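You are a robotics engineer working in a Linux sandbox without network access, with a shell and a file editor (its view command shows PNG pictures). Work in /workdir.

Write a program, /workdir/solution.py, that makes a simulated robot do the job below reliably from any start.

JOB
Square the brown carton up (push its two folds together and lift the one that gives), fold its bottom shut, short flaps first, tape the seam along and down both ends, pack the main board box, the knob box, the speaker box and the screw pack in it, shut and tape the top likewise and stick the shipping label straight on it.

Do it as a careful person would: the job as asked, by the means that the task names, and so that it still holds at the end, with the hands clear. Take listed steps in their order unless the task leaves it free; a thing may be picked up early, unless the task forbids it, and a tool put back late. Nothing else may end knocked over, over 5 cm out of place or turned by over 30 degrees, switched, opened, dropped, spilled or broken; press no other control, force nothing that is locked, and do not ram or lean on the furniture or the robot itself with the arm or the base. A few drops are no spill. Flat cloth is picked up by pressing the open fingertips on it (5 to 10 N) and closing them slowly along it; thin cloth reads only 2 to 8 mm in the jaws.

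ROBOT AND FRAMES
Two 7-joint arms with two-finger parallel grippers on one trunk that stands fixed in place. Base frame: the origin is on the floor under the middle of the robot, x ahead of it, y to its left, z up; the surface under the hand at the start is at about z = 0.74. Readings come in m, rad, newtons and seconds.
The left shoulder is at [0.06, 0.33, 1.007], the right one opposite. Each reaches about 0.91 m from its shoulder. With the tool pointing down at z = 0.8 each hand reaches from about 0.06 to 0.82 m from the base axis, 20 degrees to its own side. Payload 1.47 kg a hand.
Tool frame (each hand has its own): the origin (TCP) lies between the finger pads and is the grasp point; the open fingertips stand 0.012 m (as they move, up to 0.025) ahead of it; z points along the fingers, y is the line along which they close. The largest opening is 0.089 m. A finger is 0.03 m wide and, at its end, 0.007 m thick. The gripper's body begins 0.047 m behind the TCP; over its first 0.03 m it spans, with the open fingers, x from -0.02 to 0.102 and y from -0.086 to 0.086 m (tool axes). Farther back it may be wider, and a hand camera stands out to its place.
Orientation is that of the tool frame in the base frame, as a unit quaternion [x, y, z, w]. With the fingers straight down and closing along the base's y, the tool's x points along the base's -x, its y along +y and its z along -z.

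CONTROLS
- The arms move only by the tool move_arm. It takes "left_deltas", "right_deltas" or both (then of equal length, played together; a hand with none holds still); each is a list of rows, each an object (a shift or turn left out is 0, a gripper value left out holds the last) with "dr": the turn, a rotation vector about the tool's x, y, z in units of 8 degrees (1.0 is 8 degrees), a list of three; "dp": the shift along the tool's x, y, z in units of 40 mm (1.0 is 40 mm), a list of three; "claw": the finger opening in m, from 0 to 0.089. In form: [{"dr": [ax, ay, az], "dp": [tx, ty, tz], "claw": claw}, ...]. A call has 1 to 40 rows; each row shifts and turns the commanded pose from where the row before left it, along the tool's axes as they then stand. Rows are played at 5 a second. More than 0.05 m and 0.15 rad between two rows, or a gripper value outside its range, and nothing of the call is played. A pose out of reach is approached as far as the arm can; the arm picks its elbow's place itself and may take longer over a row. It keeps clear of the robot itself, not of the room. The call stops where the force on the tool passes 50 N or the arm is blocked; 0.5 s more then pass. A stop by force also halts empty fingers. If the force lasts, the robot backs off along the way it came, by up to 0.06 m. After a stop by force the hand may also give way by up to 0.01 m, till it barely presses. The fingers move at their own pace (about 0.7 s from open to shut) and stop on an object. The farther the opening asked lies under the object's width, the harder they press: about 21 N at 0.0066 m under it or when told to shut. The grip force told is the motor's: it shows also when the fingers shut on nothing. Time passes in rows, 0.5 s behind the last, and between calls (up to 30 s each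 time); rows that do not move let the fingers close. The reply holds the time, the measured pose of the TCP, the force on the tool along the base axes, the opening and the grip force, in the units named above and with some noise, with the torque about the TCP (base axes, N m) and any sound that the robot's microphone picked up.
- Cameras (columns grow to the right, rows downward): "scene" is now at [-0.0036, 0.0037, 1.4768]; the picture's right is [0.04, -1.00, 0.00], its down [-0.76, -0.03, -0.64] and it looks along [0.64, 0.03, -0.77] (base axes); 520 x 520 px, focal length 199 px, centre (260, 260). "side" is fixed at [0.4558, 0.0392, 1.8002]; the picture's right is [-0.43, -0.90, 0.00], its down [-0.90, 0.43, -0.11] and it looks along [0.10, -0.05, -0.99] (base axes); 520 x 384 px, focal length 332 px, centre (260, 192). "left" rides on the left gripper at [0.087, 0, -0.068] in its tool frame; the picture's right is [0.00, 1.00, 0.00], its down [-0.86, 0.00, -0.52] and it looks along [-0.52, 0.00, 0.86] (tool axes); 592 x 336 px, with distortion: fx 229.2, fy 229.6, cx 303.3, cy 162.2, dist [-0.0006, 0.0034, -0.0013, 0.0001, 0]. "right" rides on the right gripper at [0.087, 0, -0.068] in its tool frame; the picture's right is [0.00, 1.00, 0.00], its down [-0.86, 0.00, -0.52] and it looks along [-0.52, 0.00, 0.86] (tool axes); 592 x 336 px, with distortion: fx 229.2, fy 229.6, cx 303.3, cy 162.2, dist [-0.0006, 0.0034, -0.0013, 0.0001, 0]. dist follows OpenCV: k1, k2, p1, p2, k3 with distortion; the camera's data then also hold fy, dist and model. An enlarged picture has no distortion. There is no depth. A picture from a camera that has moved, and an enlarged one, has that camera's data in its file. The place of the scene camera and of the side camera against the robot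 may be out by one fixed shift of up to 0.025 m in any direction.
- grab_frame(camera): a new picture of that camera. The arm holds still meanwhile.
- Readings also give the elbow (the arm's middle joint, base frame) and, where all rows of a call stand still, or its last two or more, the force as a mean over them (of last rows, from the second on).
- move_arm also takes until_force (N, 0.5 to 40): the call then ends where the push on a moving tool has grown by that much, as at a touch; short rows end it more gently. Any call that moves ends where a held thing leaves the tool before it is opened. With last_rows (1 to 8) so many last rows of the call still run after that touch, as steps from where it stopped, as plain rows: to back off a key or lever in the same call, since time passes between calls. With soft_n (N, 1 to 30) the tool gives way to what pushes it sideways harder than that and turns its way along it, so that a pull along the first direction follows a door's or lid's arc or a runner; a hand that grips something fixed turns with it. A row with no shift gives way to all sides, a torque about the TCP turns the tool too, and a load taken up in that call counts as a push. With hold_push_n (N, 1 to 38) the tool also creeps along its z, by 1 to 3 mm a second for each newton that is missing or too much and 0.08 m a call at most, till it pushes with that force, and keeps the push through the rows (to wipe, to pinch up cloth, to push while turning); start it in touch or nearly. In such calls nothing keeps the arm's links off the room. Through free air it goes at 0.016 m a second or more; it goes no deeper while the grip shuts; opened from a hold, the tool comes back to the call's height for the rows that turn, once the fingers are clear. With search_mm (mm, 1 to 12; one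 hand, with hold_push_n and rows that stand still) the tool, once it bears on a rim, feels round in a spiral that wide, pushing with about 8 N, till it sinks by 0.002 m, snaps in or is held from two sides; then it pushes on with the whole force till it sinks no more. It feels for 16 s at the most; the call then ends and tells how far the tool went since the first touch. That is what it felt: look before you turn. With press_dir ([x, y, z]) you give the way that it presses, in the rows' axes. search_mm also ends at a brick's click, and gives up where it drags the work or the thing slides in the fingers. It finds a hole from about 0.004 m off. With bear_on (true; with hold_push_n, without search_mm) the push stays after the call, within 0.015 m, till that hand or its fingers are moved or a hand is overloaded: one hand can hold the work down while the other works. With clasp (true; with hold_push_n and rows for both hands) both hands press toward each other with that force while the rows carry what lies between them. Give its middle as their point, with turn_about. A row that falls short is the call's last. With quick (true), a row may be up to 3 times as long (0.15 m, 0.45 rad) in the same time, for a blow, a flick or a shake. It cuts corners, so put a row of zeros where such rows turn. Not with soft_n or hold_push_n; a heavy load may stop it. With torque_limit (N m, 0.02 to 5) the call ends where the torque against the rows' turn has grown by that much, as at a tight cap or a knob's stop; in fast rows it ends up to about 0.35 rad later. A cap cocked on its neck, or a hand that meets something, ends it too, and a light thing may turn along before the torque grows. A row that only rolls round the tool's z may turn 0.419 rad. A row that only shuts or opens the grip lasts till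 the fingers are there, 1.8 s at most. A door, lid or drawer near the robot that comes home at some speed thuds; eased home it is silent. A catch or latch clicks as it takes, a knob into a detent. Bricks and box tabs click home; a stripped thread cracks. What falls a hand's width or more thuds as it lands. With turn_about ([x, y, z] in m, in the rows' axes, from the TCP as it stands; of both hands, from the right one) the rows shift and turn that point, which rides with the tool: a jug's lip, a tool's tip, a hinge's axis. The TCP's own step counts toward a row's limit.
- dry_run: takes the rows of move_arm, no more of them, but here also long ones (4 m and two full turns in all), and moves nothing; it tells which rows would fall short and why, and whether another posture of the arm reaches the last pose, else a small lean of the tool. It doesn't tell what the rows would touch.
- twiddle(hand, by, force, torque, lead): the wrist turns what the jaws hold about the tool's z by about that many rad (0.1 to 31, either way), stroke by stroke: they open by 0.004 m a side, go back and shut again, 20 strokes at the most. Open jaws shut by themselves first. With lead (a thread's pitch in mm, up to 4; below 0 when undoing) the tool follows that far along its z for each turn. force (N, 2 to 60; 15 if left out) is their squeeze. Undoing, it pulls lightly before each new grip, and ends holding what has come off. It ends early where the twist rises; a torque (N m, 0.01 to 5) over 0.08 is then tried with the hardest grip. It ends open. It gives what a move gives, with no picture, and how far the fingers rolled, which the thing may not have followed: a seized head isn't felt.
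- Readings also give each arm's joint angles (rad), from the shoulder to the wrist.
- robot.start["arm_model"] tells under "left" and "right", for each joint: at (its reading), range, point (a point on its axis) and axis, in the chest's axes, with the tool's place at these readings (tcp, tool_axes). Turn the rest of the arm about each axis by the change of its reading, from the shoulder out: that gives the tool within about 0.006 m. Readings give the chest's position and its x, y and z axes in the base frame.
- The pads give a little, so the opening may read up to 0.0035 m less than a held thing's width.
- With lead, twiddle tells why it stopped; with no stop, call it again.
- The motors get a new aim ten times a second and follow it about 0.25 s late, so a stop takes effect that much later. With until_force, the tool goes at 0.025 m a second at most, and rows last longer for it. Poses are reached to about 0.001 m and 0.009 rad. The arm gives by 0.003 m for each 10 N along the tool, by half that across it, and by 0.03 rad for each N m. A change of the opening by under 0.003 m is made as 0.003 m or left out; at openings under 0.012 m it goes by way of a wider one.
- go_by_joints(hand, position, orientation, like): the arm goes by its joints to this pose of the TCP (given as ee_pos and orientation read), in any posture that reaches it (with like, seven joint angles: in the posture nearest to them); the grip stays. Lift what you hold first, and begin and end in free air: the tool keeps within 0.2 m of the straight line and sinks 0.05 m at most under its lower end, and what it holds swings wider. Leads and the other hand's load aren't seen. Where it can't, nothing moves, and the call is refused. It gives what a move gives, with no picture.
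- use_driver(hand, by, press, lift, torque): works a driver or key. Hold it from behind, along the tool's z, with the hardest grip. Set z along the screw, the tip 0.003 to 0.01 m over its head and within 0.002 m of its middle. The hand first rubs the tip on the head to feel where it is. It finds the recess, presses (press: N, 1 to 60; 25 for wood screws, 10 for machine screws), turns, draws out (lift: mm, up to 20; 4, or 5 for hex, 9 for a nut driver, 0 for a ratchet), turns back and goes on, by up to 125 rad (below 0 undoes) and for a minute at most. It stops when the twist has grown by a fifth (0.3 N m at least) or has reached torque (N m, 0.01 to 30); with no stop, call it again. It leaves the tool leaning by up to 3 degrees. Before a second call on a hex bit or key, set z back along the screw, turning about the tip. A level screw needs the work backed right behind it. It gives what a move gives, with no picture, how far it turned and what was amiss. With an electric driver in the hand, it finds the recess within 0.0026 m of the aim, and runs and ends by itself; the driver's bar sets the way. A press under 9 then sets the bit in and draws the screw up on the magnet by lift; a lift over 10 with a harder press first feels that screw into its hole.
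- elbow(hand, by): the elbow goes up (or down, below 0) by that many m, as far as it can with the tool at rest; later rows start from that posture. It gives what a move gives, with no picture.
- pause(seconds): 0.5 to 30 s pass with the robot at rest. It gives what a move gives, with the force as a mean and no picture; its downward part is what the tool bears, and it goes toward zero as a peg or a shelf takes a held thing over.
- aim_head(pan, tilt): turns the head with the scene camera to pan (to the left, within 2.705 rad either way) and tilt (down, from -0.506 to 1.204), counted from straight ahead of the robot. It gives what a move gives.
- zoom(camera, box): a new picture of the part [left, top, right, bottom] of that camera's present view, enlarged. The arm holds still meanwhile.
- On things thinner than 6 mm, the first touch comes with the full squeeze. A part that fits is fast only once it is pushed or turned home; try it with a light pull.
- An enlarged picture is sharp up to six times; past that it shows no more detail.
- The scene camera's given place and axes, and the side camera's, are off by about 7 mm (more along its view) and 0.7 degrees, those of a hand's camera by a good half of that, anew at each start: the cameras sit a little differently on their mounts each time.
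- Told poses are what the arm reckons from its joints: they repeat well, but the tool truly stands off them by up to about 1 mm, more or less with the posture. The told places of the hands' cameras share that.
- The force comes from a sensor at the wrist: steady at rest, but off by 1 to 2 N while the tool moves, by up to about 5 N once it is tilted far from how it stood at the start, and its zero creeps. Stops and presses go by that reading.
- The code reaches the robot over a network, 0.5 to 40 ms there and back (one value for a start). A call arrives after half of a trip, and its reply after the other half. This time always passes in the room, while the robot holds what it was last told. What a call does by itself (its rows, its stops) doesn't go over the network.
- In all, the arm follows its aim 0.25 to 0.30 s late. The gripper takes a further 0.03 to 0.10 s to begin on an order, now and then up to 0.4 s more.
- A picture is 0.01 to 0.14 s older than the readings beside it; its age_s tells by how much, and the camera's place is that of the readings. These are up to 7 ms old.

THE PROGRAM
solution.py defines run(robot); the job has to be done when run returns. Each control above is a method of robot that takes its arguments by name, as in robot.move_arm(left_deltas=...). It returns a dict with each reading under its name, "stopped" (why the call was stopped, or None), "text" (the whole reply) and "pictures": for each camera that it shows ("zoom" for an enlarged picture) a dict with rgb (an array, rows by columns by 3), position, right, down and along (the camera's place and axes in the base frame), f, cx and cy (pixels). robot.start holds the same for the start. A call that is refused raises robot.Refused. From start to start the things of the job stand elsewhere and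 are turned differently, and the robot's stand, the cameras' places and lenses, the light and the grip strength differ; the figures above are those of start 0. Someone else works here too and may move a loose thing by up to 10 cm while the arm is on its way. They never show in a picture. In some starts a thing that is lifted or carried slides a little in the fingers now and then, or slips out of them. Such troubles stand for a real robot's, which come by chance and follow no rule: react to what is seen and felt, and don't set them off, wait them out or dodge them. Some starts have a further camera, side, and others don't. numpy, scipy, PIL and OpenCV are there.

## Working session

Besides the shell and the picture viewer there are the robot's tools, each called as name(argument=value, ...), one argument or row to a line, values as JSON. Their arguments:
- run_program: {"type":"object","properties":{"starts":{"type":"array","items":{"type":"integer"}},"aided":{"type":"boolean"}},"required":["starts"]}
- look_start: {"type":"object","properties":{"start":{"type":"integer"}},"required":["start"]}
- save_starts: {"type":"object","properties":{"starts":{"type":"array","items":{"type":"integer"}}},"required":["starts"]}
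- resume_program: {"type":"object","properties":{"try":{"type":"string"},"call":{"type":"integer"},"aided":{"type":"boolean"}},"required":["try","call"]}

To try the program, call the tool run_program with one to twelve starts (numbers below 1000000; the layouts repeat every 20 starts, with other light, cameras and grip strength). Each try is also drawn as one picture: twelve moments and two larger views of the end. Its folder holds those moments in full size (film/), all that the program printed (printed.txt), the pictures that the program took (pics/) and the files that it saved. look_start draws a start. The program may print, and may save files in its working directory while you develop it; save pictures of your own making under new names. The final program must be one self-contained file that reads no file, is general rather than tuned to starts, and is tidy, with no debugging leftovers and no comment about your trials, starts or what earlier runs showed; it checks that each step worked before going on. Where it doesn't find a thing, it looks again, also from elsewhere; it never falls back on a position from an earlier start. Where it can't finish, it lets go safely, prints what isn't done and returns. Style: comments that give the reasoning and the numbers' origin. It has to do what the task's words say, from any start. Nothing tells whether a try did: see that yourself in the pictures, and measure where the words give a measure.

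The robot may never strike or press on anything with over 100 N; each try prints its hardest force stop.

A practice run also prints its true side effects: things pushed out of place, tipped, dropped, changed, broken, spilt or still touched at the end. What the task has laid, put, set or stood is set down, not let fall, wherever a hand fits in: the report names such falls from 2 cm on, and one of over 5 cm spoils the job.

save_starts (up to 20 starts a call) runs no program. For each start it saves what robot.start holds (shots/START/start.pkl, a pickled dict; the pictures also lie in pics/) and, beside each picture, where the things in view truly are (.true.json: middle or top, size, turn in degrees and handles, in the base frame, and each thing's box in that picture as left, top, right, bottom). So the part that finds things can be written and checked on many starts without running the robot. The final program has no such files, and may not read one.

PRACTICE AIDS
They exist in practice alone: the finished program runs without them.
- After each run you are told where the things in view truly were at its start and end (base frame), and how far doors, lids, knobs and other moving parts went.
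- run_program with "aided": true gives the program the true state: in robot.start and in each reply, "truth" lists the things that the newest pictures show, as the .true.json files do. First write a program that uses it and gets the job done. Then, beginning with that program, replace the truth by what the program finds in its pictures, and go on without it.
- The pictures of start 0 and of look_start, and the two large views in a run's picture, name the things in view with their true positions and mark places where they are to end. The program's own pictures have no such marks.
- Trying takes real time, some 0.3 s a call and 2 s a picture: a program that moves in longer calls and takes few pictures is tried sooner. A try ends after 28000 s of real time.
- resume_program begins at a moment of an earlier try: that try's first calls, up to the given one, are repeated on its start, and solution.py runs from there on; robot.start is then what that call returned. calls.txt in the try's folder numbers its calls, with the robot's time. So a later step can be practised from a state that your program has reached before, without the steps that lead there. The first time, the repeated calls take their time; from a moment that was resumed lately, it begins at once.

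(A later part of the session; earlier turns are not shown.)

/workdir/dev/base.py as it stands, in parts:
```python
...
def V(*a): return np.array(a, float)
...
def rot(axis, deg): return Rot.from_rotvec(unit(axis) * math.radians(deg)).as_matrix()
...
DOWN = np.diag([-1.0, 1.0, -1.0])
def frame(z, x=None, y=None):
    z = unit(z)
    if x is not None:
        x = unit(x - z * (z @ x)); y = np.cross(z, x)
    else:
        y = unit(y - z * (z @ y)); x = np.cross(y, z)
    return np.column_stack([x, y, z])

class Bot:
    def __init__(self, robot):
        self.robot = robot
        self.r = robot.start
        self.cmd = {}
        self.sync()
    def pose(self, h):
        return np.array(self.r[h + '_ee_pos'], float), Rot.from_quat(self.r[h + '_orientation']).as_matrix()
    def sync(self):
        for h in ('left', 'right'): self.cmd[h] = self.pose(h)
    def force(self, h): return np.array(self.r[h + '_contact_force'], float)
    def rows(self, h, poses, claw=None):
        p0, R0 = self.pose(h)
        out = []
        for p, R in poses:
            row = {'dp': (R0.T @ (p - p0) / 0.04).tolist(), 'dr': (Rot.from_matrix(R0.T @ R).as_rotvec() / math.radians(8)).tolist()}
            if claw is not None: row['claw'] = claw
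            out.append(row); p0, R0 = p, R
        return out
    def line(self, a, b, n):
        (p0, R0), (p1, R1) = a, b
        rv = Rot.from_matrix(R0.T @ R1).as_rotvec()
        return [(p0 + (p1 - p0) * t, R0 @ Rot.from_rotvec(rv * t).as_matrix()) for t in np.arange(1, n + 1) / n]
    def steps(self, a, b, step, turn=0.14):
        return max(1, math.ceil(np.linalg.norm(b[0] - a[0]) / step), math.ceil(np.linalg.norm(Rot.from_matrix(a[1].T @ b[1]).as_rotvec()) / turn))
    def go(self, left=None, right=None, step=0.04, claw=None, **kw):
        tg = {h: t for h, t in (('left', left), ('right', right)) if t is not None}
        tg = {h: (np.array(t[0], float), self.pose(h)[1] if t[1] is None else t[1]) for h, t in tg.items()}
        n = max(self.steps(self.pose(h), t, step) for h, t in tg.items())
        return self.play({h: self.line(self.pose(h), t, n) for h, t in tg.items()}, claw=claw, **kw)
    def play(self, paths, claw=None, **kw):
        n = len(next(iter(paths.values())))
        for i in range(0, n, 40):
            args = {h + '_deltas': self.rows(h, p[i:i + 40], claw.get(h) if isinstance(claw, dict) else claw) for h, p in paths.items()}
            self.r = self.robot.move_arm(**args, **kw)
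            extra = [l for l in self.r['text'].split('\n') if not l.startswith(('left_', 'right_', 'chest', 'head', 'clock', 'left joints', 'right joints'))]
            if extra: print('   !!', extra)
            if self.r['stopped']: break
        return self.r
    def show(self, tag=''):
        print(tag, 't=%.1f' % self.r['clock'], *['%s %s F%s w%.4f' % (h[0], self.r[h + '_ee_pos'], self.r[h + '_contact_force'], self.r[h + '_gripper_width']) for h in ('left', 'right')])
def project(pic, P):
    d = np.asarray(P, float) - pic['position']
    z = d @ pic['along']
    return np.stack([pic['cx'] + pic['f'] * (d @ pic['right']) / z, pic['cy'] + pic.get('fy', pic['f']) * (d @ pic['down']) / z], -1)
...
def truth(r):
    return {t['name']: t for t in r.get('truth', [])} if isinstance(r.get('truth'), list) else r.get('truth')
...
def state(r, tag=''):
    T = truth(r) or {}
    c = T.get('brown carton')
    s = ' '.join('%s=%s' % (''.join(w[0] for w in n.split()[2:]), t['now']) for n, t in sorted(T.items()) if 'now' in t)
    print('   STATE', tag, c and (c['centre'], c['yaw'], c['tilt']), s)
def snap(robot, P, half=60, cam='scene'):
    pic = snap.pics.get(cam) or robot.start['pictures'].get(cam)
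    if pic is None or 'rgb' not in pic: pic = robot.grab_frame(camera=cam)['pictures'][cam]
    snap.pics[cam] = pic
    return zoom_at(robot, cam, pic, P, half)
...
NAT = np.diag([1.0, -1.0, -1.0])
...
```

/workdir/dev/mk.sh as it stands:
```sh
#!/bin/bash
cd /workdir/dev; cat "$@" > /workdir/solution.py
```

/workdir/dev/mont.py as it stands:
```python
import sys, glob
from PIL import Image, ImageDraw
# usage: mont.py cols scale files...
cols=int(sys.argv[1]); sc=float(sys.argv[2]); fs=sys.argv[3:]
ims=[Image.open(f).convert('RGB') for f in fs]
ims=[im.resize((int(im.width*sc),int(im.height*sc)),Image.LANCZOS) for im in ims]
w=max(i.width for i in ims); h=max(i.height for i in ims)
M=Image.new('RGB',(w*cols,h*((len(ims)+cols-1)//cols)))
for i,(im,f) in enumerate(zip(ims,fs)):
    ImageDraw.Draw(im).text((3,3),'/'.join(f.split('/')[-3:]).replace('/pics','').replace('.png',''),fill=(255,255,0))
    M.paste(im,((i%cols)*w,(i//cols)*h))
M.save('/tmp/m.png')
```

View /tmp/m.png

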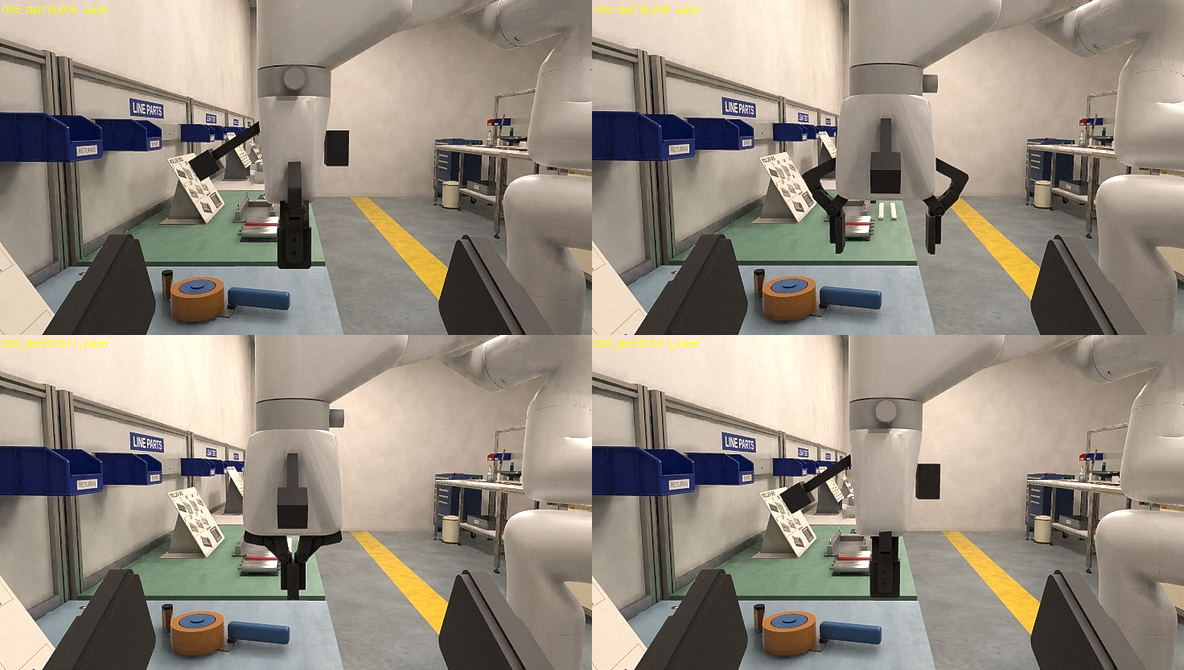

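```bash
cd /workdir/dev
python3 - <<'EOF'
s=open('/workdir/dev/base.py').read()
a=s.index('class Bot'); b=s.index('def project')
new='''class Bot:
    def __init__(self, robot):
        self.robot = robot
        self.r = robot.start
        self.cmd = {}
        self.sync()
    def pose(self, h):
        return np.array(self.r[h + '_ee_pos'], float), Rot.from_quat(self.r[h + '_orientation']).as_matrix()
    def sync(self, hands=('left', 'right')):
        for h in hands: self.cmd[h] = self.pose(h)
    def force(self, h): return np.array(self.r[h + '_contact_force'], float)
    def rows(self, h, poses, claw=None):
        p0, R0 = self.cmd[h]
        out = []
        for p, R in poses:
            row = {'dp': (R0.T @ (p - p0) / 0.04).tolist(), 'dr': (Rot.from_matrix(R0.T @ R).as_rotvec() / math.radians(8)).tolist()}
            if claw is not None: row['claw'] = claw
            out.append(row); p0, R0 = p, R
        return out
    def line(self, a, b, n):
        (p0, R0), (p1, R1) = a, b
        rv = Rot.from_matrix(R0.T @ R1).as_rotvec()
        return [(p0 + (p1 - p0) * t, R0 @ Rot.from_rotvec(rv * t).as_matrix()) for t in np.arange(1, n + 1) / n]
    def steps(self, a, b, step, turn=0.14):
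        return max(1, math.ceil(np.linalg.norm(b[0] - a[0]) / step), math.ceil(np.linalg.norm(Rot.from_matrix(a[1].T @ b[1]).as_rotvec()) / turn))
    def go(self, left=None, right=None, step=0.04, turn=0.14, **kw):
        return self.path(left=left and [left], right=right and [right], step=step, turn=turn, **kw)
    def path(self, left=None, right=None, step=0.04, turn=0.14, rest=0, **kw):
        tg = {h: t for h, t in (('left', left), ('right', right)) if t is not None}
        at = {h: self.cmd[h] for h in tg}; out = {h: [] for h in tg}
        for k in range(len(next(iter(tg.values())))):
            to = {h: (at[h][0] if t[k][0] is None else np.array(t[k][0], float), at[h][1] if t[k][1] is None else t[k][1]) for h, t in tg.items()}
            n = max(self.steps(at[h], to[h], step, turn) for h in tg)
            for h in tg: out[h] += self.line(at[h], to[h], n)
            at = to
        for h in tg: out[h] += [at[h]] * rest
        return self.play(out, **kw)
    def play(self, paths, claw=None, **kw):
        n = len(next(iter(paths.values())))
        for i in range(0, n, 40):
            args = {h + '_deltas': self.rows(h, p[i:i + 40], claw.get(h) if isinstance(claw, dict) else claw) for h, p in paths.items()}
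            self.r = self.robot.move_arm(**args, **kw)
            for h, p in paths.items(): self.cmd[h] = p[i:i + 40][-1]
            extra = [l for l in self.r['text'].split('\\n') if not l.startswith(('left_', 'right_', 'chest', 'head', 'clock', 'left joints', 'right joints'))]
            if extra: print('   !!', [e.replace("; the commanded pose now lies on the row's line, as far along as the tool got", '') for e in extra])
            if 'hold_push_n' in kw or 'soft_n' in kw: self.sync(paths)
            if self.r['stopped'] or any('out of reach' in e for e in extra):
                self.sync(paths); return False
        return True
    def grip(self, h, w, n=1):
        self.r = self.robot.move_arm(**{h + '_deltas': [{'claw': w}] + [{}] * n})
    def joints(self, h, p, R, like=None):
        kw = {} if like is None else {'like': [float(x) for x in like]}
        self.r = self.robot.go_by_joints(hand=h, position=[float(x) for x in p], orientation=Rot.from_matrix(R).as_quat().tolist(), **kw)
        self.cmd[h] = (np.array(p, float), R)
        if self.r['stopped']: print('   !!', self.r['stopped']); self.sync([h])
    def show(self, tag=''):
        print(tag, 't=%.1f' % self.r['clock'], *['%s %s F%s w%.4f' % (h[0], self.r[h + '_ee_pos'], self.r[h + '_contact_force'], self.r[h + '_gripper_width']) for h in ('left', 'right')])
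'''
open('/workdir/dev/base.py','w').write(s[:a]+new+s[b:])
EOF
cat > e3.py <<'EOF'
TABLE = 0.74
def tipped(point, R, local):
    return (point - R @ V(*local), R)
def run(robot):
    b = Bot(robot)
    T = truth(robot.start); c = T['brown carton']
    o = V(c['centre'][0], c['centre'][1], 0.74); ex = rot(Z, c['yaw'] + 90) @ X; ey = np.cross(Z, ex)
    b.go(left=(V(0.42, 0.25, 1.05), rot(Z, 90) @ DOWN), right=(V(0.42, -0.25, 1.05), rot(Z, -90) @ DOWN))
    b.go(left=(V(0.42, 0.25, 1.05), NAT), right=(V(0.42, -0.35, 1.05), NAT), claw=0.03)
    def lean(side, deg):
        return frame(-Z * math.cos(math.radians(deg)) - side * ey * math.sin(math.radians(deg)), x=side * ey)
    corner = (-0.015, 0, 0.025)   # the fingertips' edge on the carton's side
    RL, RR = lean(1, 10), lean(-1, 25)
    pl = o + ey * 0.125; pr = o - ey * 0.305
    b.go(left=tipped(pl + Z * 0.1, RL, corner), right=tipped(pr + Z * 0.1, RR, corner))
    b.go(left=tipped(pl + Z * 0.015, RL, corner), right=tipped(pr + Z * 0.025, RR, corner))
    b.go(left=tipped(pl - Z * 0.01, RL, corner), step=0.003, until_force=4); b.show('L touch')
    b.go(right=tipped(pr - Z * 0.01, RR, corner), step=0.003, until_force=4); b.show('R touch')
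    zl = (b.cmd['left'][0] + RL @ V(*corner))[2] - TABLE; zr = (b.cmd['right'][0] + RR @ V(*corner))[2] - TABLE
    print(zl, zr)
    snap(robot, o - ey * 0.08 + Z * 0.08, 80)
    pl = o + ey * 0.116 + Z * (zl + 0.001)
    b.go(left=tipped(pl, RL, corner), right=tipped(o - ey * 0.298 + Z * (zr + 0.001), RR, corner), step=0.005); b.show('in')
    H = o - ey * 0.115 + Z * 0.002
    for th in (3, 6, 10, 15, 20, 30, 40, 50, 60, 70, 80, 90):
        a = math.radians(th)
        d = -ey * math.cos(a) + Z * math.sin(a)
        p = H + d * 0.180 - Z * 0.008 * math.cos(a)
        b.go(left=tipped(pl, lean(1, 10 + max(0, th - 40) * 0.4), corner), right=tipped(p, RR, corner), step=0.006, rest=2); b.show('th %d' % th)
        r = snap(robot, o - ey * 0.08 + Z * 0.08, 80) if th in (10, 30, 60, 90) else b.r
        state(r)
    b.go(right=(b.cmd['right'][0] - ey * 0.03, None), step=0.005, rest=3); b.show(); state(b.r)
    b.go(right=(b.cmd['right'][0] - ey * 0.06, None), step=0.005, rest=3); b.show(); state(snap(robot, o - ey * 0.08 + Z * 0.08, 80))
    state(robot.pause(seconds=10))
EOF
./mk.sh base.py kin.py e3.py
cat > last.sh <<'EOF'
#!/bin/bash
# montage of zoom pictures of the last run
cd /workdir; d=$(ls -d runs/* | tail -1); echo $d
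python3 dev/mont.py ${1:-3} ${2:-1} $(ls $d/pics/*.png | grep -v "/000_" | grep "${3:-zoom}" | tail -${4:-12})
EOF
chmod +x last.sh
```

```text
(no output)
```

run_program(
  starts=[10],
  aided=true,
)

```text
start 10: the program ran to its end; ended at 54 s after 28 calls; force stops 0; side effects: sk board is still touched; picture: runs/006_start10/film.png
truly, at the start (base frame, m): brown carton middle [0.445, -0.116, 0.742], turned -88.0 degrees; main board box middle [0.423, 0.09, 0.753], turned 17.0 degrees; brown carton inside top [0.403, -0.117, 0.833], turned -88.0 degrees; knob box middle [0.45, 0.229, 0.754], turned 26.0 degrees; speaker box middle [0.584, 0.296, 0.755], turned 97.0 degrees; screw pack middle [0.566, 0.136, 0.756], turned -119.0 degrees; shipping label middle [0.676, 0.129, 0.815], turned -84.0 degrees; brown carton left wall middle [0.444, -0.091, 0.749], turned to 2.0 degrees (shut 90.0, open 0.0); brown carton left bottom flap middle [0.354, -0.094, 0.749], turned to 0.0 degrees (shut 90.0, open 0.0); brown carton front bottom flap middle [0.351, -0.119, 0.742], turned to 0.0 degrees (shut 90.0, open 0.0); brown carton left top flap middle [0.534, -0.087, 0.749], turned to 0.0 degrees (shut 90.0, open 0.0); brown carton front top flap middle [0.539, -0.112, 0.742], turned to 0.0 degrees (shut 90.0, open 0.0); brown carton back wall middle [0.452, -0.295, 0.752], turned to 178.0 degrees (shut 90.0, open 0.0); brown carton back bottom flap middle [0.358, -0.299, 0.752], turned to 0.0 degrees (shut 90.0, open 0.0); brown carton back top flap middle [0.546, -0.292, 0.752], turned to 0.0 degrees (shut 90.0, open 0.0); label feeder middle [0.702, 0.131, 0.777], turned -84.0 degrees
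truly, at the end (base frame, m): brown carton middle [0.445, -0.115, 0.742], turned -88.0 degrees; main board box middle [0.44, 0.091, 0.753], turned 24.0 degrees; brown carton inside top [0.403, -0.117, 0.833], turned -88.0 degrees; knob box middle [0.45, 0.229, 0.754], turned 26.0 degrees; speaker box middle [0.584, 0.296, 0.755], turned 97.0 degrees; screw pack middle [0.566, 0.136, 0.756], turned -119.0 degrees; shipping label middle [0.676, 0.129, 0.815], turned -84.0 degrees; brown carton left wall middle [0.444, -0.09, 0.749], turned to 2.0 degrees (shut 90.0, open 0.0); brown carton left bottom flap middle [0.355, -0.093, 0.749], turned to 0.0 degrees (shut 90.0, open 0.0); brown carton left top flap middle [0.534, -0.087, 0.749], turned to 0.0 degrees (shut 90.0, open 0.0); brown carton front bottom flap middle [0.352, -0.118, 0.742], turned to 0.0 degrees (shut 90.0, open 0.0); brown carton front top flap middle [0.539, -0.112, 0.742], turned to 0.0 degrees (shut 90.0, open 0.0); brown carton back wall middle [0.452, -0.295, 0.752], turned to 178.0 degrees (shut 90.0, open 0.0); brown carton back bottom flap middle [0.358, -0.298, 0.752], turned to 0.0 degrees (shut 90.0, open 0.0); brown carton back top flap middle [0.546, -0.291, 0.752], turned to 0.0 degrees (shut 90.0, open 0.0); label feeder middle [0.702, 0.131, 0.777], turned -84.0 degrees
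truly, parts that move: brown carton left wall turns from 90 (shut) to 0 (open) degrees: 2 at the start, 2 to 2 on the way, 2 at the end; brown carton left bottom flap turns from 90 (shut) to 0 (open) degrees: 0 at the start, 0 to 0 on the way, 0 at the end; brown carton front bottom flap turns from 90 (shut) to 0 (open) degrees: 0 at the start, 0 to 0 on the way, 0 at the end; brown carton left top flap turns from 90 (shut) to 0 (open) degrees: 0 at the start, 0 to 0 on the way, 0 at the end; brown carton front top flap turns from 90 (shut) to 0 (open) degrees: 0 at the start, 0 to 0 on the way, 0 at the end; brown carton back wall turns from 90 (shut) to 0 (open) degrees: 178 at the start, 178 to 178 on the way, 178 at the end; brown carton back bottom flap turns from 90 (shut) to 0 (open) degrees: 0 at the start, 0 to 0 on the way, 0 at the end; brown carton back top flap turns from 90 (shut) to 0 (open) degrees: 0 at the start, 0 to 0 on the way, 0 at the end
5
   STATE  ([0.445, -0.115, 0.742], -88.0, 0) bbf=0.0 btf=0.0 bw=178.0 fbf=0.0 ftf=0.0 lbf=0.0 ltf=0.0 lw=2.0
th 20 t=22.1 l [0.4404, 0.0197, 0.7819] F[-0.2, 1.0, 3.2] w0.0320 r [0.4557, -0.4237, 0.812] F[-0.1, 0.2, 0.0] w0.0295
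   STATE  ([0.445, -0.115, 0.742], -88.0, 0) bbf=0.0 btf=0.0 bw=178.0 fbf=0.0 ftf=0.0 lbf=0.0 ltf=0.0 lw=2.0
th 30 t=24.3 l [0.4404, 0.0196, 0.7819] F[-0.2, 1.0, 3.3] w0.0320 r [0.4549, -0.4111, 0.8414] F[0.0, -0.1, -0.2] w0.0295
   STATE  ([0.445, -0.115, 0.742], -88.0, 0) bbf=0.0 btf=0.0 bw=178.0 fbf=0.0 ftf=0.0 lbf=0.0 ltf=0.0 lw=2.0
th 40 t=26.4 l [0.4404, 0.0196, 0.7819] F[-0.2, 1.0, 3.2] w0.0320 r [0.4546, -0.3922, 0.8678] F[0.0, 0.2, -0.3] w0.0295
   STATE  ([0.445, -0.115, 0.742], -88.0, 0) bbf=0.0 btf=0.0 bw=178.0 fbf=0.0 ftf=0.0 lbf=0.0 ltf=0.0 lw=2.0
th 50 t=28.6 l [0.4402, 0.021, 0.7805] F[-0.8, 0.5, 4.0] w0.0324 r [0.454, -0.37, 0.8904] F[-0.1, 0.0, -0.1] w0.0295
   STATE  ([0.445, -0.115, 0.742], -88.0, 0) bbf=0.0 btf=0.0 bw=178.0 fbf=0.0 ftf=0.0 lbf=0.0 ltf=0.0 lw=2.0
th 60 t=30.8 l [0.4398, 0.0213, 0.7791] F[-1.3, -1.2, 4.7] w0.0328 r [0.4529, -0.3451, 0.9096] F[0.2, -0.2, 0.0] w0.0295
   STATE  ([0.445, -0.115, 0.742], -88.0, 0) bbf=0.0 btf=0.0 bw=178.0 fbf=0.0 ftf=0.0 lbf=0.0 ltf=0.0 lw=2.0
th 70 t=32.9 l [0.4393, 0.0225, 0.7776] F[-1.0, -1.3, 4.8] w0.0328 r [0.4517, -0.3163, 0.9245] F[-0.1, 0.1, -0.2] w0.0295
   STATE  ([0.445, -0.115, 0.742], -88.0, 0) bbf=0.0 btf=0.0 bw=178.0 fbf=0.0 ftf=0.0 lbf=0.0 ltf=0.0 lw=2.0
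th 80 t=35.1 l [0.4402, 0.0245, 0.7754] F[0.1, -0.6, 4.0] w0.0328 r [0.4505, -0.2861, 0.934] F[0.2, 0.0, 0.0] w0.0295
   STATE  ([0.445, -0.115, 0.742], -88.0, 0) bbf=0.0 btf=0.0 bw=178.0 fbf=0.0 ftf=0.0 lbf=0.0 ltf=0.0 lw=2.0
th 90 t=37.2 l [0.4399, 0.0248, 0.7745] F[-0.5, -1.1, 4.9] w0.0331 r [0.4495, -0.2547, 0.9381] F[0.1, -0.2, 0.1] w0.0295
   STATE  ([0.445, -0.115, 0.742], -88.0, 0) bbf=0.0 btf=0.0 bw=178.0 fbf=0.0 ftf=0.0 lbf=0.0 ltf=0.0 lw=2.0
 t=39.6 l [0.4399, 0.0247, 0.7744] F[-0.7, -1.6, 5.1] w0.0331 r [0.4507, -0.2851, 0.9377] F[0.2, -0.1, 0.0] w0.0295
   STATE  ([0.445, -0.115, 0.742], -88.0, 0) bbf=0.0 btf=0.0 bw=178.0 fbf=0.0 ftf=0.0 lbf=0.0 ltf=0.0 lw=2.0
 t=43.1 l [0.4398, 0.0247, 0.7743] F[-0.7, -1.6, 5.0] w0.0331 r [0.4525, -0.3442, 0.9378] F[0.1, 0.3, 0.1] w0.0295
   STATE  ([0.445, -0.115, 0.742], -88.0, 0) bbf=0.0 btf=0.0 bw=178.0 fbf=0.0 ftf=0.0 lbf=0.0 ltf=0.0 lw=2.0
   STATE  ([0.445, -0.115, 0.742], -88.0, 0) bbf=0.0 btf=0.0 bw=178.0 fbf=0.0 ftf=0.0 lbf=0.0 ltf=0.0 lw=2.0
```

```bash
cd /workdir; dev/last.sh 3 0.9;  d=$(ls -d runs/* | tail -1); head -24 $d/printed.txt | cut -c1-300
```

```text
runs/006_start10
   !! ['stopped in row 3 (left hand): the force on the tool changed by as much as was asked']
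L touch t=11.3 l [0.4418, 0.0276, 0.7792] F[0.2, 0.7, 3.2] w0.0337 r [0.4555, -0.4453, 0.7816] F[-0.1, 0.2, 0.1] w0.0295
   !! ['stopped in row 7 (right hand): the force on the tool changed by as much as was asked']
R touch t=13.2 l [0.4421, 0.0281, 0.7808] F[0.5, -0.1, 2.9] w0.0320 r [0.4555, -0.4459, 0.769] F[-0.2, 0.5, 0.6] w0.0295
0.017184528839698787 0.012681579250194308
in t=14.2 l [0.4405, 0.0198, 0.7816] F[0.2, 1.1, 2.9] w0.0317 r [0.4562, -0.4373, 0.7701] F[0.2, 0.1, -0.1] w0.0295
th 3 t=16.1 l [0.4405, 0.0198, 0.782] F[0.3, 0.9, 2.9] w0.0317 r [0.4585, -0.4374, 0.7687] F[-3.1, -0.9, 19.1] w0.0304
   STATE  ([0.445, -0.116, 0.742], -88.0, 0) bbf=0.0 btf=0.0 bw=178.0 fbf=0.0 ftf=0.0 lbf=0.0 ltf=0.0 lw=2.0
th 6 t=17.4 l [0.4405, 0.0196, 0.7819] F[0.0, 1.1, 3.1] w0.0320 r [0.4561, -0.4334, 0.769] F[0.0, -0.4, 0.0] w0.0295
   STATE  ([0.445, -0.115, 0.742], -88.0, 0) bbf=0.0 btf=0.0 bw=178.0 fbf=0.0 ftf=0.0 lbf=0.0 ltf=0.0 lw=2.0
th 10 t=19.0 l [0.4404, 0.0196, 0.7819] F[-0.1, 1.0, 3.2] w0.0320 r [0.4561, -0.4322, 0.7817] F[-0.1, 0.1, -0.2] w0.0295
   STATE  ([0.445, -0.115, 0.742], -88.0, 0) bbf=0.0 btf=0.0 bw=178.0 fbf=0.0 ftf=0.0 lbf=0.0 ltf=0.0 lw=2.0
th 15 t=20.6 l [0.4404, 0.0196, 0.7819] F[-0.1, 1.1, 3.2] w0.0320 r [0.4562, -0.4281, 0.7968] F[-0.1, 0.0, -0.2] w0.0295
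   STATE  ([0.445, -0.115, 0.742], -88.0, 0) bbf=0.0 btf=0.0 bw=178.0 fbf=0.0 ftf=0.0 lbf=0.0 ltf=0.0 lw=2.0
th 20 t=22.1 l [0.4404, 0.0197, 0.7819] F[-0.2, 1.0, 3.2] w0.0320 r [0.4557, -0.4237, 0.812] F[-0.1, 0.2, 0.0] w0.0295
   STATE  ([0.445, -0.115, 0.742], -88.0, 0) bbf=0.0 btf=0.0 bw=178.0 fbf=0.0 ftf=0.0 lbf=0.0 ltf=0.0 lw=2.0
th 30 t=24.3 l [0.4404, 0.0196, 0.7819] F[-0.2, 1.0, 3.3] w0.0320 r [0.4549, -0.4111, 0.8414] F[0.0, -0.1, -0.2] w0.0295
   STATE  ([0.445, -0.115, 0.742], -88.0, 0) bbf=0.0 btf=0.0 bw=178.0 fbf=0.0 ftf=0.0 lbf=0.0 ltf=0.0 lw=2.0
th 40 t=26.4 l [0.4404, 0.0196, 0.7819] F[-0.2, 1.0, 3.2] w0.0320 r [0.4546, -0.3922, 0.8678] F[0.0, 0.2, -0.3] w0.0295
   STATE  ([0.445, -0.115, 0.742], -88.0, 0) bbf=0.0 btf=0.0 bw=178.0 fbf=0.0 ftf=0.0 lbf=0.0 ltf=0.0 lw=2.0
th 50 t=28.6 l [0.4402, 0.021, 0.7805] F[-0.8, 0.5, 4.0] w0.0324 r [0.454, -0.37, 0.8904] F[-0.1, 0.0, -0.1] w0.0295
   STATE  ([0.445, -0.115, 0.742], -88.0, 0) bbf=0.0 btf=0.0 bw=178.0 fbf=0.0 ftf=0.0 lbf=0.0 ltf=0.0 lw=2.0
th 60 t=30.8 l [0.4398, 0.0213, 0.7791] F[-1.3, -1.2, 4.7] w0.0328 r [0.4529, -0.3451, 0.9096] F[0.2, -0.2, 0.0] w0.0295
   STATE  ([0.445, -0.115, 0.742], -88.0, 0) bbf=0.0 btf=0.0 bw=178.0 fbf=0.0 ftf=0.0 lbf=0.0 ltf=0.0 lw=2.0
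```

View /tmp/m.png

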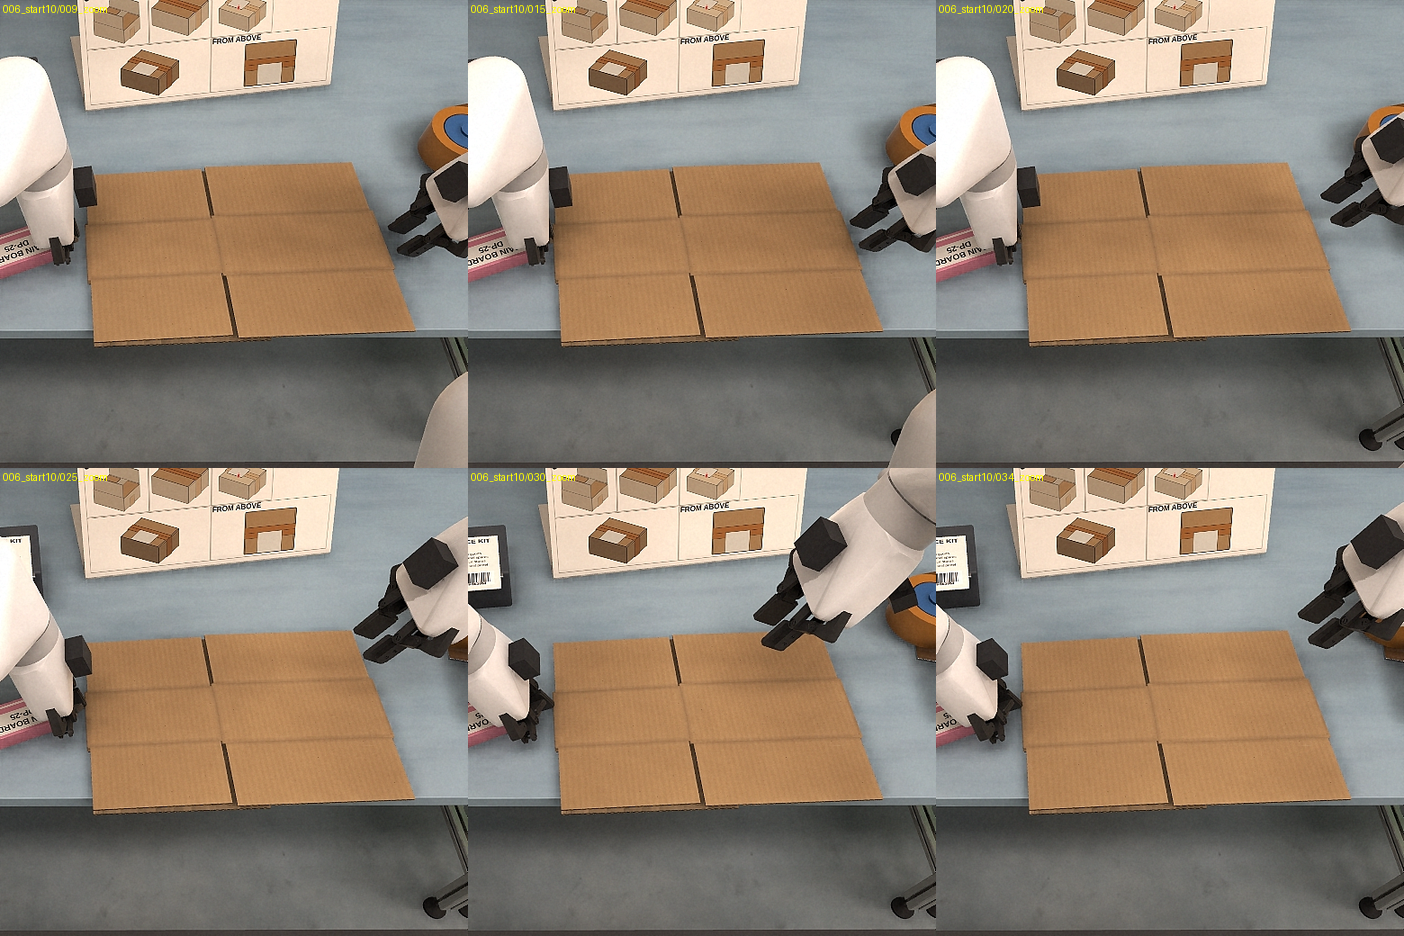

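```bash
cd /workdir/dev; cat > lay.py <<'EOF'
exec(open('/workdir/dev/base.py').read())
import pickle, json, glob
def load(i):
    s=pickle.load(open(f'/workdir/shots/{i}/start.pkl','rb'))
    T={}
    for f in glob.glob(f'/workdir/shots/{i}/pics/*.true.json'):
        for t in json.load(open(f))['things']: T[t['name']]=t
    return s,T
def ortho(pic,z,x0=0.15,x1=1.05,y0=-0.8,y1=0.7,res=0.002):
    xs=np.arange(x1,x0,-res); ys=np.arange(y1,y0,-res)
    P=np.stack([*np.meshgrid(xs,ys,indexing='ij'),np.full((len(xs),len(ys)),z)],-1)
    uv=project(pic,P).astype(np.float32)
    return cv2.remap(pic['rgb'],uv[...,0]-0.5,uv[...,1]-0.5,cv2.INTER_LINEAR)
if __name__=='__main__':
  for i in range(20):
    s,T=load(i)
    c=T.get('brown carton'); ins=T['brown carton inside']
    ex=rot(Z,ins['yaw']+90)@X; ey=np.cross(Z,ex); o=V(*ins['top'])+ex*0.042
    out=[]
    for n,t in T.items():
        if 'carton' in n or 'size' not in t or n=='shipping label' or 'bin' in n: continue
        R=rot(Z,t['yaw']); C=np.array([V(*t['centre'])+R@V(a*t['size'][0]/2,b*t['size'][1]/2,0)-o for a in(-1,1) for b in(-1,1)])
        u,v=C@ex,C@ey
        out.append('%s x[%.2f %.2f] y[%.3f %.2f]'%(n.split()[0][:5],u.min(),u.max(),v.min(),v.max()))
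    print(i,o[:2].round(2),ins['yaw'],' | '.join(out))
EOF
python3 lay.py
```

```text
0 [ 0.54 -0.14] -80.0 main x[-0.02 0.09] y[0.182 0.27] | knob x[-0.02 0.06] y[0.318 0.41] | speak x[0.13 0.19] y[0.351 0.41] | screw x[0.24 0.31] y[0.000 0.07] | label x[0.21 0.35] y[0.230 0.37]
1 [ 0.57 -0.12] -90.0 main x[-0.09 -0.03] y[0.175 0.29] | knob x[-0.11 -0.02] y[0.327 0.41] | speak x[-0.01 0.06] y[0.150 0.21] | screw x[-0.00 0.06] y[0.363 0.42] | label x[0.10 0.26] y[0.192 0.35]
2 [ 0.47 -0.15] -81.0 main x[-0.00 0.07] y[0.158 0.27] | knob x[0.09 0.18] y[0.313 0.38] | speak x[0.26 0.33] y[0.348 0.41] | screw x[0.14 0.20] y[0.175 0.23] | label x[0.21 0.35] y[0.185 0.32]
3 [ 0.51 -0.07] -86.0 main x[-0.12 -0.05] y[0.168 0.28] | knob x[-0.19 -0.10] y[0.324 0.39] | speak x[-0.05 0.01] y[0.315 0.37] | screw x[-0.12 -0.05] y[0.401 0.46] | label x[0.06 0.22] y[0.153 0.31]
4 [ 0.62 -0.1 ] -90.0 main x[-0.19 -0.08] y[0.159 0.27] | knob x[-0.14 -0.05] y[0.305 0.37] | speak x[-0.03 0.03] y[0.197 0.26] | screw x[-0.01 0.05] y[0.350 0.41] | label x[0.09 0.21] y[0.180 0.30]
5 [ 0.51 -0.09] -88.0 main x[-0.11 0.00] y[0.181 0.24] | knob x[-0.14 -0.10] y[0.290 0.37] | speak x[0.06 0.12] y[0.299 0.36] | screw x[-0.08 -0.03] y[0.355 0.40] | label x[0.07 0.20] y[0.147 0.27]
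6 [ 0.57 -0.2 ] -90.0 main x[-0.07 0.05] y[0.166 0.26] | knob x[-0.18 -0.13] y[0.144 0.22] | speak x[0.06 0.11] y[0.342 0.40] | screw x[-0.02 0.04] y[0.341 0.40]
7 [ 0.62 -0.14] -86.0 main x[-0.13 -0.07] y[0.132 0.24] | knob x[-0.11 -0.02] y[0.285 0.36] | speak x[-0.02 0.03] y[0.154 0.21] | screw x[0.02 0.09] y[0.343 0.41] | label x[0.05 0.18] y[0.154 0.29]
8 [ 0.53 -0.09] -97.0 main x[-0.15 -0.08] y[0.154 0.27] | knob x[-0.19 -0.11] y[0.389 0.45] | speak x[-0.05 -0.00] y[0.311 0.36] | screw x[-0.09 -0.03] y[0.433 0.50] | label x[0.05 0.21] y[0.237 0.40]
9 [ 0.46 -0.16] -74.0 main x[-0.01 0.04] y[0.174 0.28] | knob x[0.00 0.07] y[0.322 0.41] | speak x[0.10 0.15] y[0.226 0.28] | screw x[0.23 0.29] y[0.290 0.35] | label x[0.18 0.34] y[0.068 0.24]
10 [ 0.44 -0.12] -88.0 main x[-0.05 0.02] y[0.149 0.26] | knob x[-0.02 0.05] y[0.300 0.39] | speak x[0.13 0.18] y[0.382 0.43] | screw x[0.10 0.16] y[0.216 0.28] | label x[0.20 0.33] y[0.173 0.30]
11 [ 0.47 -0.18] -81.0 main x[-0.07 0.00] y[0.156 0.27] | knob x[0.04 0.09] y[0.291 0.38] | speak x[-0.05 -0.01] y[0.352 0.40] | screw x[0.21 0.27] y[0.005 0.07] | label x[0.11 0.26] y[0.186 0.34]
12 [ 0.46 -0.19] -77.0 main x[-0.06 0.06] y[0.189 0.28] | knob x[0.21 0.30] y[0.339 0.40] | speak x[0.10 0.16] y[0.278 0.34] | screw x[0.01 0.07] y[0.302 0.37] | label x[0.17 0.31] y[0.124 0.27]
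13 [ 0.36 -0.08] -93.0 main x[-0.01 0.08] y[0.345 0.46] | knob x[-0.11 -0.04] y[0.345 0.43] | speak x[0.02 0.08] y[0.160 0.22] | screw x[-0.06 -0.01] y[0.138 0.19] | label x[0.10 0.22] y[0.167 0.30]
14 [ 0.54 -0.22] -84.0 main x[0.03 0.14] y[0.266 0.33] | knob x[0.24 0.33] y[0.296 0.38] | speak x[0.03 0.09] y[0.388 0.45] | screw x[0.09 0.15] y[0.148 0.21]
15 [ 0.34 -0.07] -90.0 main x[-0.09 0.02] y[0.147 0.20] | knob x[-0.07 0.01] y[0.266 0.34] | speak x[0.14 0.21] y[0.293 0.36] | screw x[0.07 0.14] y[0.191 0.25] | label x[0.20 0.36] y[0.108 0.27]
16 [ 0.57 -0.18] -80.0 main x[-0.15 -0.04] y[0.200 0.30] | knob x[-0.08 0.00] y[0.385 0.47] | speak x[0.00 0.06] y[0.287 0.34] | screw x[-0.01 0.04] y[0.202 0.25] | label x[0.11 0.27] y[0.147 0.30]
17 [ 0.57 -0.2 ] -90.0 main x[-0.13 -0.02] y[0.127 0.20] | knob x[-0.16 -0.07] y[0.317 0.40] | speak x[0.09 0.14] y[0.329 0.39] | screw x[0.02 0.07] y[0.353 0.40] | pad x[-0.02 0.16] y[0.840 1.05] | end x[0.05 0.16] y[1.005 1.03]
18 [ 0.57 -0.2 ] -90.0 main x[-0.09 0.00] y[0.122 0.24] | knob x[-0.14 -0.05] y[0.272 0.32] | speak x[-0.14 -0.08] y[0.334 0.39] | screw x[-0.06 0.01] y[0.333 0.40] | blue x[-0.14 0.19] y[-0.514 -0.34]
19 [0.5 0. ] -67.0 main x[0.23 0.35] y[0.189 0.28] | knob x[-0.02 0.06] y[0.324 0.40] | speak x[0.09 0.15] y[0.288 0.35] | screw x[-0.01 0.05] y[0.195 0.26] | label x[0.18 0.33] y[-0.029 0.13]
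```

```bash
cd /workdir/dev && cat > e3.py <<'EOF'
TABLE = 0.74
def tipped(point, R, local):
    return (point - R @ V(*local), R)
def run(robot):
    b = Bot(robot)
    T = truth(robot.start); c = T['brown carton']
    o = V(c['centre'][0], c['centre'][1], 0.74); ex = rot(Z, c['yaw'] + 90) @ X; ey = np.cross(Z, ex)
    b.go(left=(V(0.42, 0.25, 1.05), rot(Z, 90) @ DOWN), right=(V(0.42, -0.25, 1.05), rot(Z, -90) @ DOWN))
    b.go(left=(V(0.42, 0.25, 1.05), NAT), right=(V(0.42, -0.35, 1.05), NAT), claw=0.0)
    def lean(side, deg):
        return frame(-Z * math.cos(math.radians(deg)) - side * ey * math.sin(math.radians(deg)), x=ex)
    cl, cr = (0, 0.007, 0.0243), (0, -0.007, 0.0243)   # the fingertips' edge on the carton's side
    RL, RR = lean(1, 5), lean(-1, 15)
    pl = o + ey * 0.125; pr = o - ey * 0.305
    b.go(left=tipped(pl + Z * 0.1, RL, cl), right=tipped(pr + Z * 0.1, RR, cr))
    b.go(left=tipped(pl + Z * 0.01, RL, cl), right=tipped(pr + Z * 0.012, RR, cr))
    b.go(left=tipped(pl - Z * 0.01, RL, cl), step=0.003, until_force=4); b.show('L touch')
    b.go(right=tipped(pr - Z * 0.01, RR, cr), step=0.003, until_force=4); b.show('R touch')
    zl = (b.cmd['left'][0] + RL @ V(*cl))[2] - TABLE; zr = (b.cmd['right'][0] + RR @ V(*cr))[2] - TABLE
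    print(zl, zr)
    mid = o - ey * 0.08 + Z * 0.08
    pl = o + ey * 0.116 + Z * (zl + 0.001)
    b.go(left=tipped(pl, RL, cl), right=tipped(o - ey * 0.298 + Z * (zr + 0.001), RR, cr), step=0.005); b.show('in')
    snap(robot, mid, 80)
    b.go(right=tipped(o - ey * 0.288 + Z * (zr + 0.001), RR, cr), step=0.002, rest=2); b.show('in')
    H = o - ey * 0.115 + Z * 0.002
    for th in (4, 7, 10, 15, 20, 30, 40, 50, 60, 70, 80, 90):
        a = math.radians(th)
        d = -ey * math.cos(a) + Z * math.sin(a)
        p = H + d * (0.174 - min(0.014, th * 0.0005))
        shift = -ey * 0.06 * (1 - math.cos(a))
        b.go(left=tipped(pl + shift + Z * th * 0.0001, lean(1, 5 + th * 0.4), cl), right=tipped(p + shift, lean(-1, 15 + th * 0.4), cr), step=0.006, rest=2); b.show('th %d' % th)
        r = snap(robot, mid, 80) if th in (10, 30, 60, 90) else b.r
        state(r)
    b.go(right=(b.cmd['right'][0] - ey * 0.03, None), step=0.005, rest=3); b.show(); state(b.r)
    b.go(right=(b.cmd['right'][0] - ey * 0.06, None), step=0.005, rest=3); b.show(); state(snap(robot, mid, 80))
    state(robot.pause(seconds=10))
EOF
python3 - <<'EOF'
s=open('/workdir/dev/base.py').read()
s+='''
import builtins
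class _Log:
    f = None
def print(*a, **k):
    if _Log.f is None: _Log.f = open('log.txt', 'w')
    builtins.print(*a, **k, file=_Log.f, flush=True)
'''
open('/workdir/dev/base.py','w').write(s)
EOF
cat > last.sh <<'EOF'
#!/bin/bash
# montage of zoom pictures of the last run: cols scale pattern count
cd /workdir; d=$(ls -d runs/* | tail -1); echo $d
python3 dev/mont.py ${1:-3} ${2:-1} $(ls $d/pics/*.png | grep -v "/000_" | grep "${3:-zoom}" | tail -${4:-12})
cut -c1-260 $d/log.txt | tail -${5:-80}
EOF
./mk.sh base.py kin.py e3.py
```

```text
(no output)
```

run_program(
  starts=[5],
  aided=true,
)

```text
start 5: the program ran to its end; ended at 51 s after 29 calls; force stops 0; side effects: sk carton left is still touched; picture: runs/007_start5/film.png
truly, at the start (base frame, m): brown carton middle [0.514, -0.086, 0.742], turned -88.0 degrees; main board box middle [0.456, 0.124, 0.753], turned -83.0 degrees; brown carton inside top [0.472, -0.087, 0.833], turned -88.0 degrees; knob box middle [0.385, 0.24, 0.754], turned -177.0 degrees; speaker box middle [0.591, 0.246, 0.755], turned -108.0 degrees; screw pack middle [0.449, 0.292, 0.756], turned 6.0 degrees; shipping label middle [0.615, 0.126, 0.815], turned -86.0 degrees; brown carton left bottom flap middle [0.423, -0.064, 0.749], turned to 0.0 degrees (shut 90.0, open 0.0); brown carton front bottom flap middle [0.42, -0.089, 0.742], turned to 0.0 degrees (shut 90.0, open 0.0); brown carton back bottom flap middle [0.425, -0.269, 0.752], turned to 0.0 degrees (shut 90.0, open 0.0); brown carton left wall middle [0.513, -0.061, 0.749], turned to 2.0 degrees (shut 90.0, open 0.0); brown carton back wall middle [0.519, -0.266, 0.752], turned to 178.0 degrees (shut 90.0, open 0.0); brown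 carton left top flap middle [0.603, -0.058, 0.749], turned to 0.0 degrees (shut 90.0, open 0.0); brown carton front top flap middle [0.607, -0.083, 0.742], turned to 0.0 degrees (shut 90.0, open 0.0); brown carton back top flap middle [0.613, -0.263, 0.752], turned to 0.0 degrees (shut 90.0, open 0.0); label feeder middle [0.641, 0.128, 0.777], turned -86.0 degrees
truly, at the end (base frame, m): brown carton middle [0.515, -0.139, 0.742], turned -88.0 degrees; main board box middle [0.456, 0.124, 0.753], turned -83.0 degrees; brown carton inside top [0.473, -0.141, 0.833], turned -88.0 degrees; knob box middle [0.385, 0.24, 0.754], turned -177.0 degrees; speaker box middle [0.591, 0.246, 0.755], turned -108.0 degrees; screw pack middle [0.449, 0.292, 0.756], turned 6.0 degrees; shipping label middle [0.615, 0.126, 0.815], turned -86.0 degrees; brown carton left wall middle [0.514, -0.114, 0.749], turned to 2.0 degrees (shut 90.0, open 0.0); brown carton left top flap middle [0.604, -0.111, 0.749], turned to 0.0 degrees (shut 90.0, open 0.0); brown carton left bottom flap middle [0.425, -0.118, 0.749], turned to 0.0 degrees (shut 90.0, open 0.0); brown carton front top flap middle [0.609, -0.136, 0.742], turned to 0.0 degrees (shut 90.0, open 0.0); brown carton front bottom flap middle [0.422, -0.143, 0.742], turned to 0.0 degrees (shut 90.0, open 0.0); brown carton back wall middle [0.522, -0.319, 0.752], turned to 178.0 degrees (shut 90.0, open 0.0); blue tape gun middle [0.517, -0.497, 0.769], turned 3.0 degrees; brown carton right bottom flap middle [0.433, -0.348, 0.745], turned to -0.0 degrees (shut 90.0, open 0.0); label feeder middle [0.641, 0.128, 0.777], turned -86.0 degrees
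truly, parts that move: brown carton left bottom flap turns from 90 (shut) to 0 (open) degrees: 0 at the start, 0 to 0 on the way, 0 at the end; brown carton front bottom flap turns from 90 (shut) to 0 (open) degrees: 0 at the start, 0 to 0 on the way, 0 at the end; brown carton back bottom flap turns from 90 (shut) to 0 (open) degrees: 0 at the start, 0 to 0 on the way, 0 at the end; brown carton left wall turns from 90 (shut) to 0 (open) degrees: 2 at the start, 2 to 2 on the way, 2 at the end; brown carton back wall turns from 90 (shut) to 0 (open) degrees: 178 at the start, 178 to 178 on the way, 178 at the end; brown carton left top flap turns from 90 (shut) to 0 (open) degrees: 0 at the start, 0 to 0 on the way, 0 at the end; brown carton front top flap turns from 90 (shut) to 0 (open) degrees: 0 at the start, 0 to 0 on the way, 0 at the end; brown carton back top flap turns from 90 (shut) to 0 (open) degrees: 0 at the start, 0 to 0 on the way, 0 at the end
```

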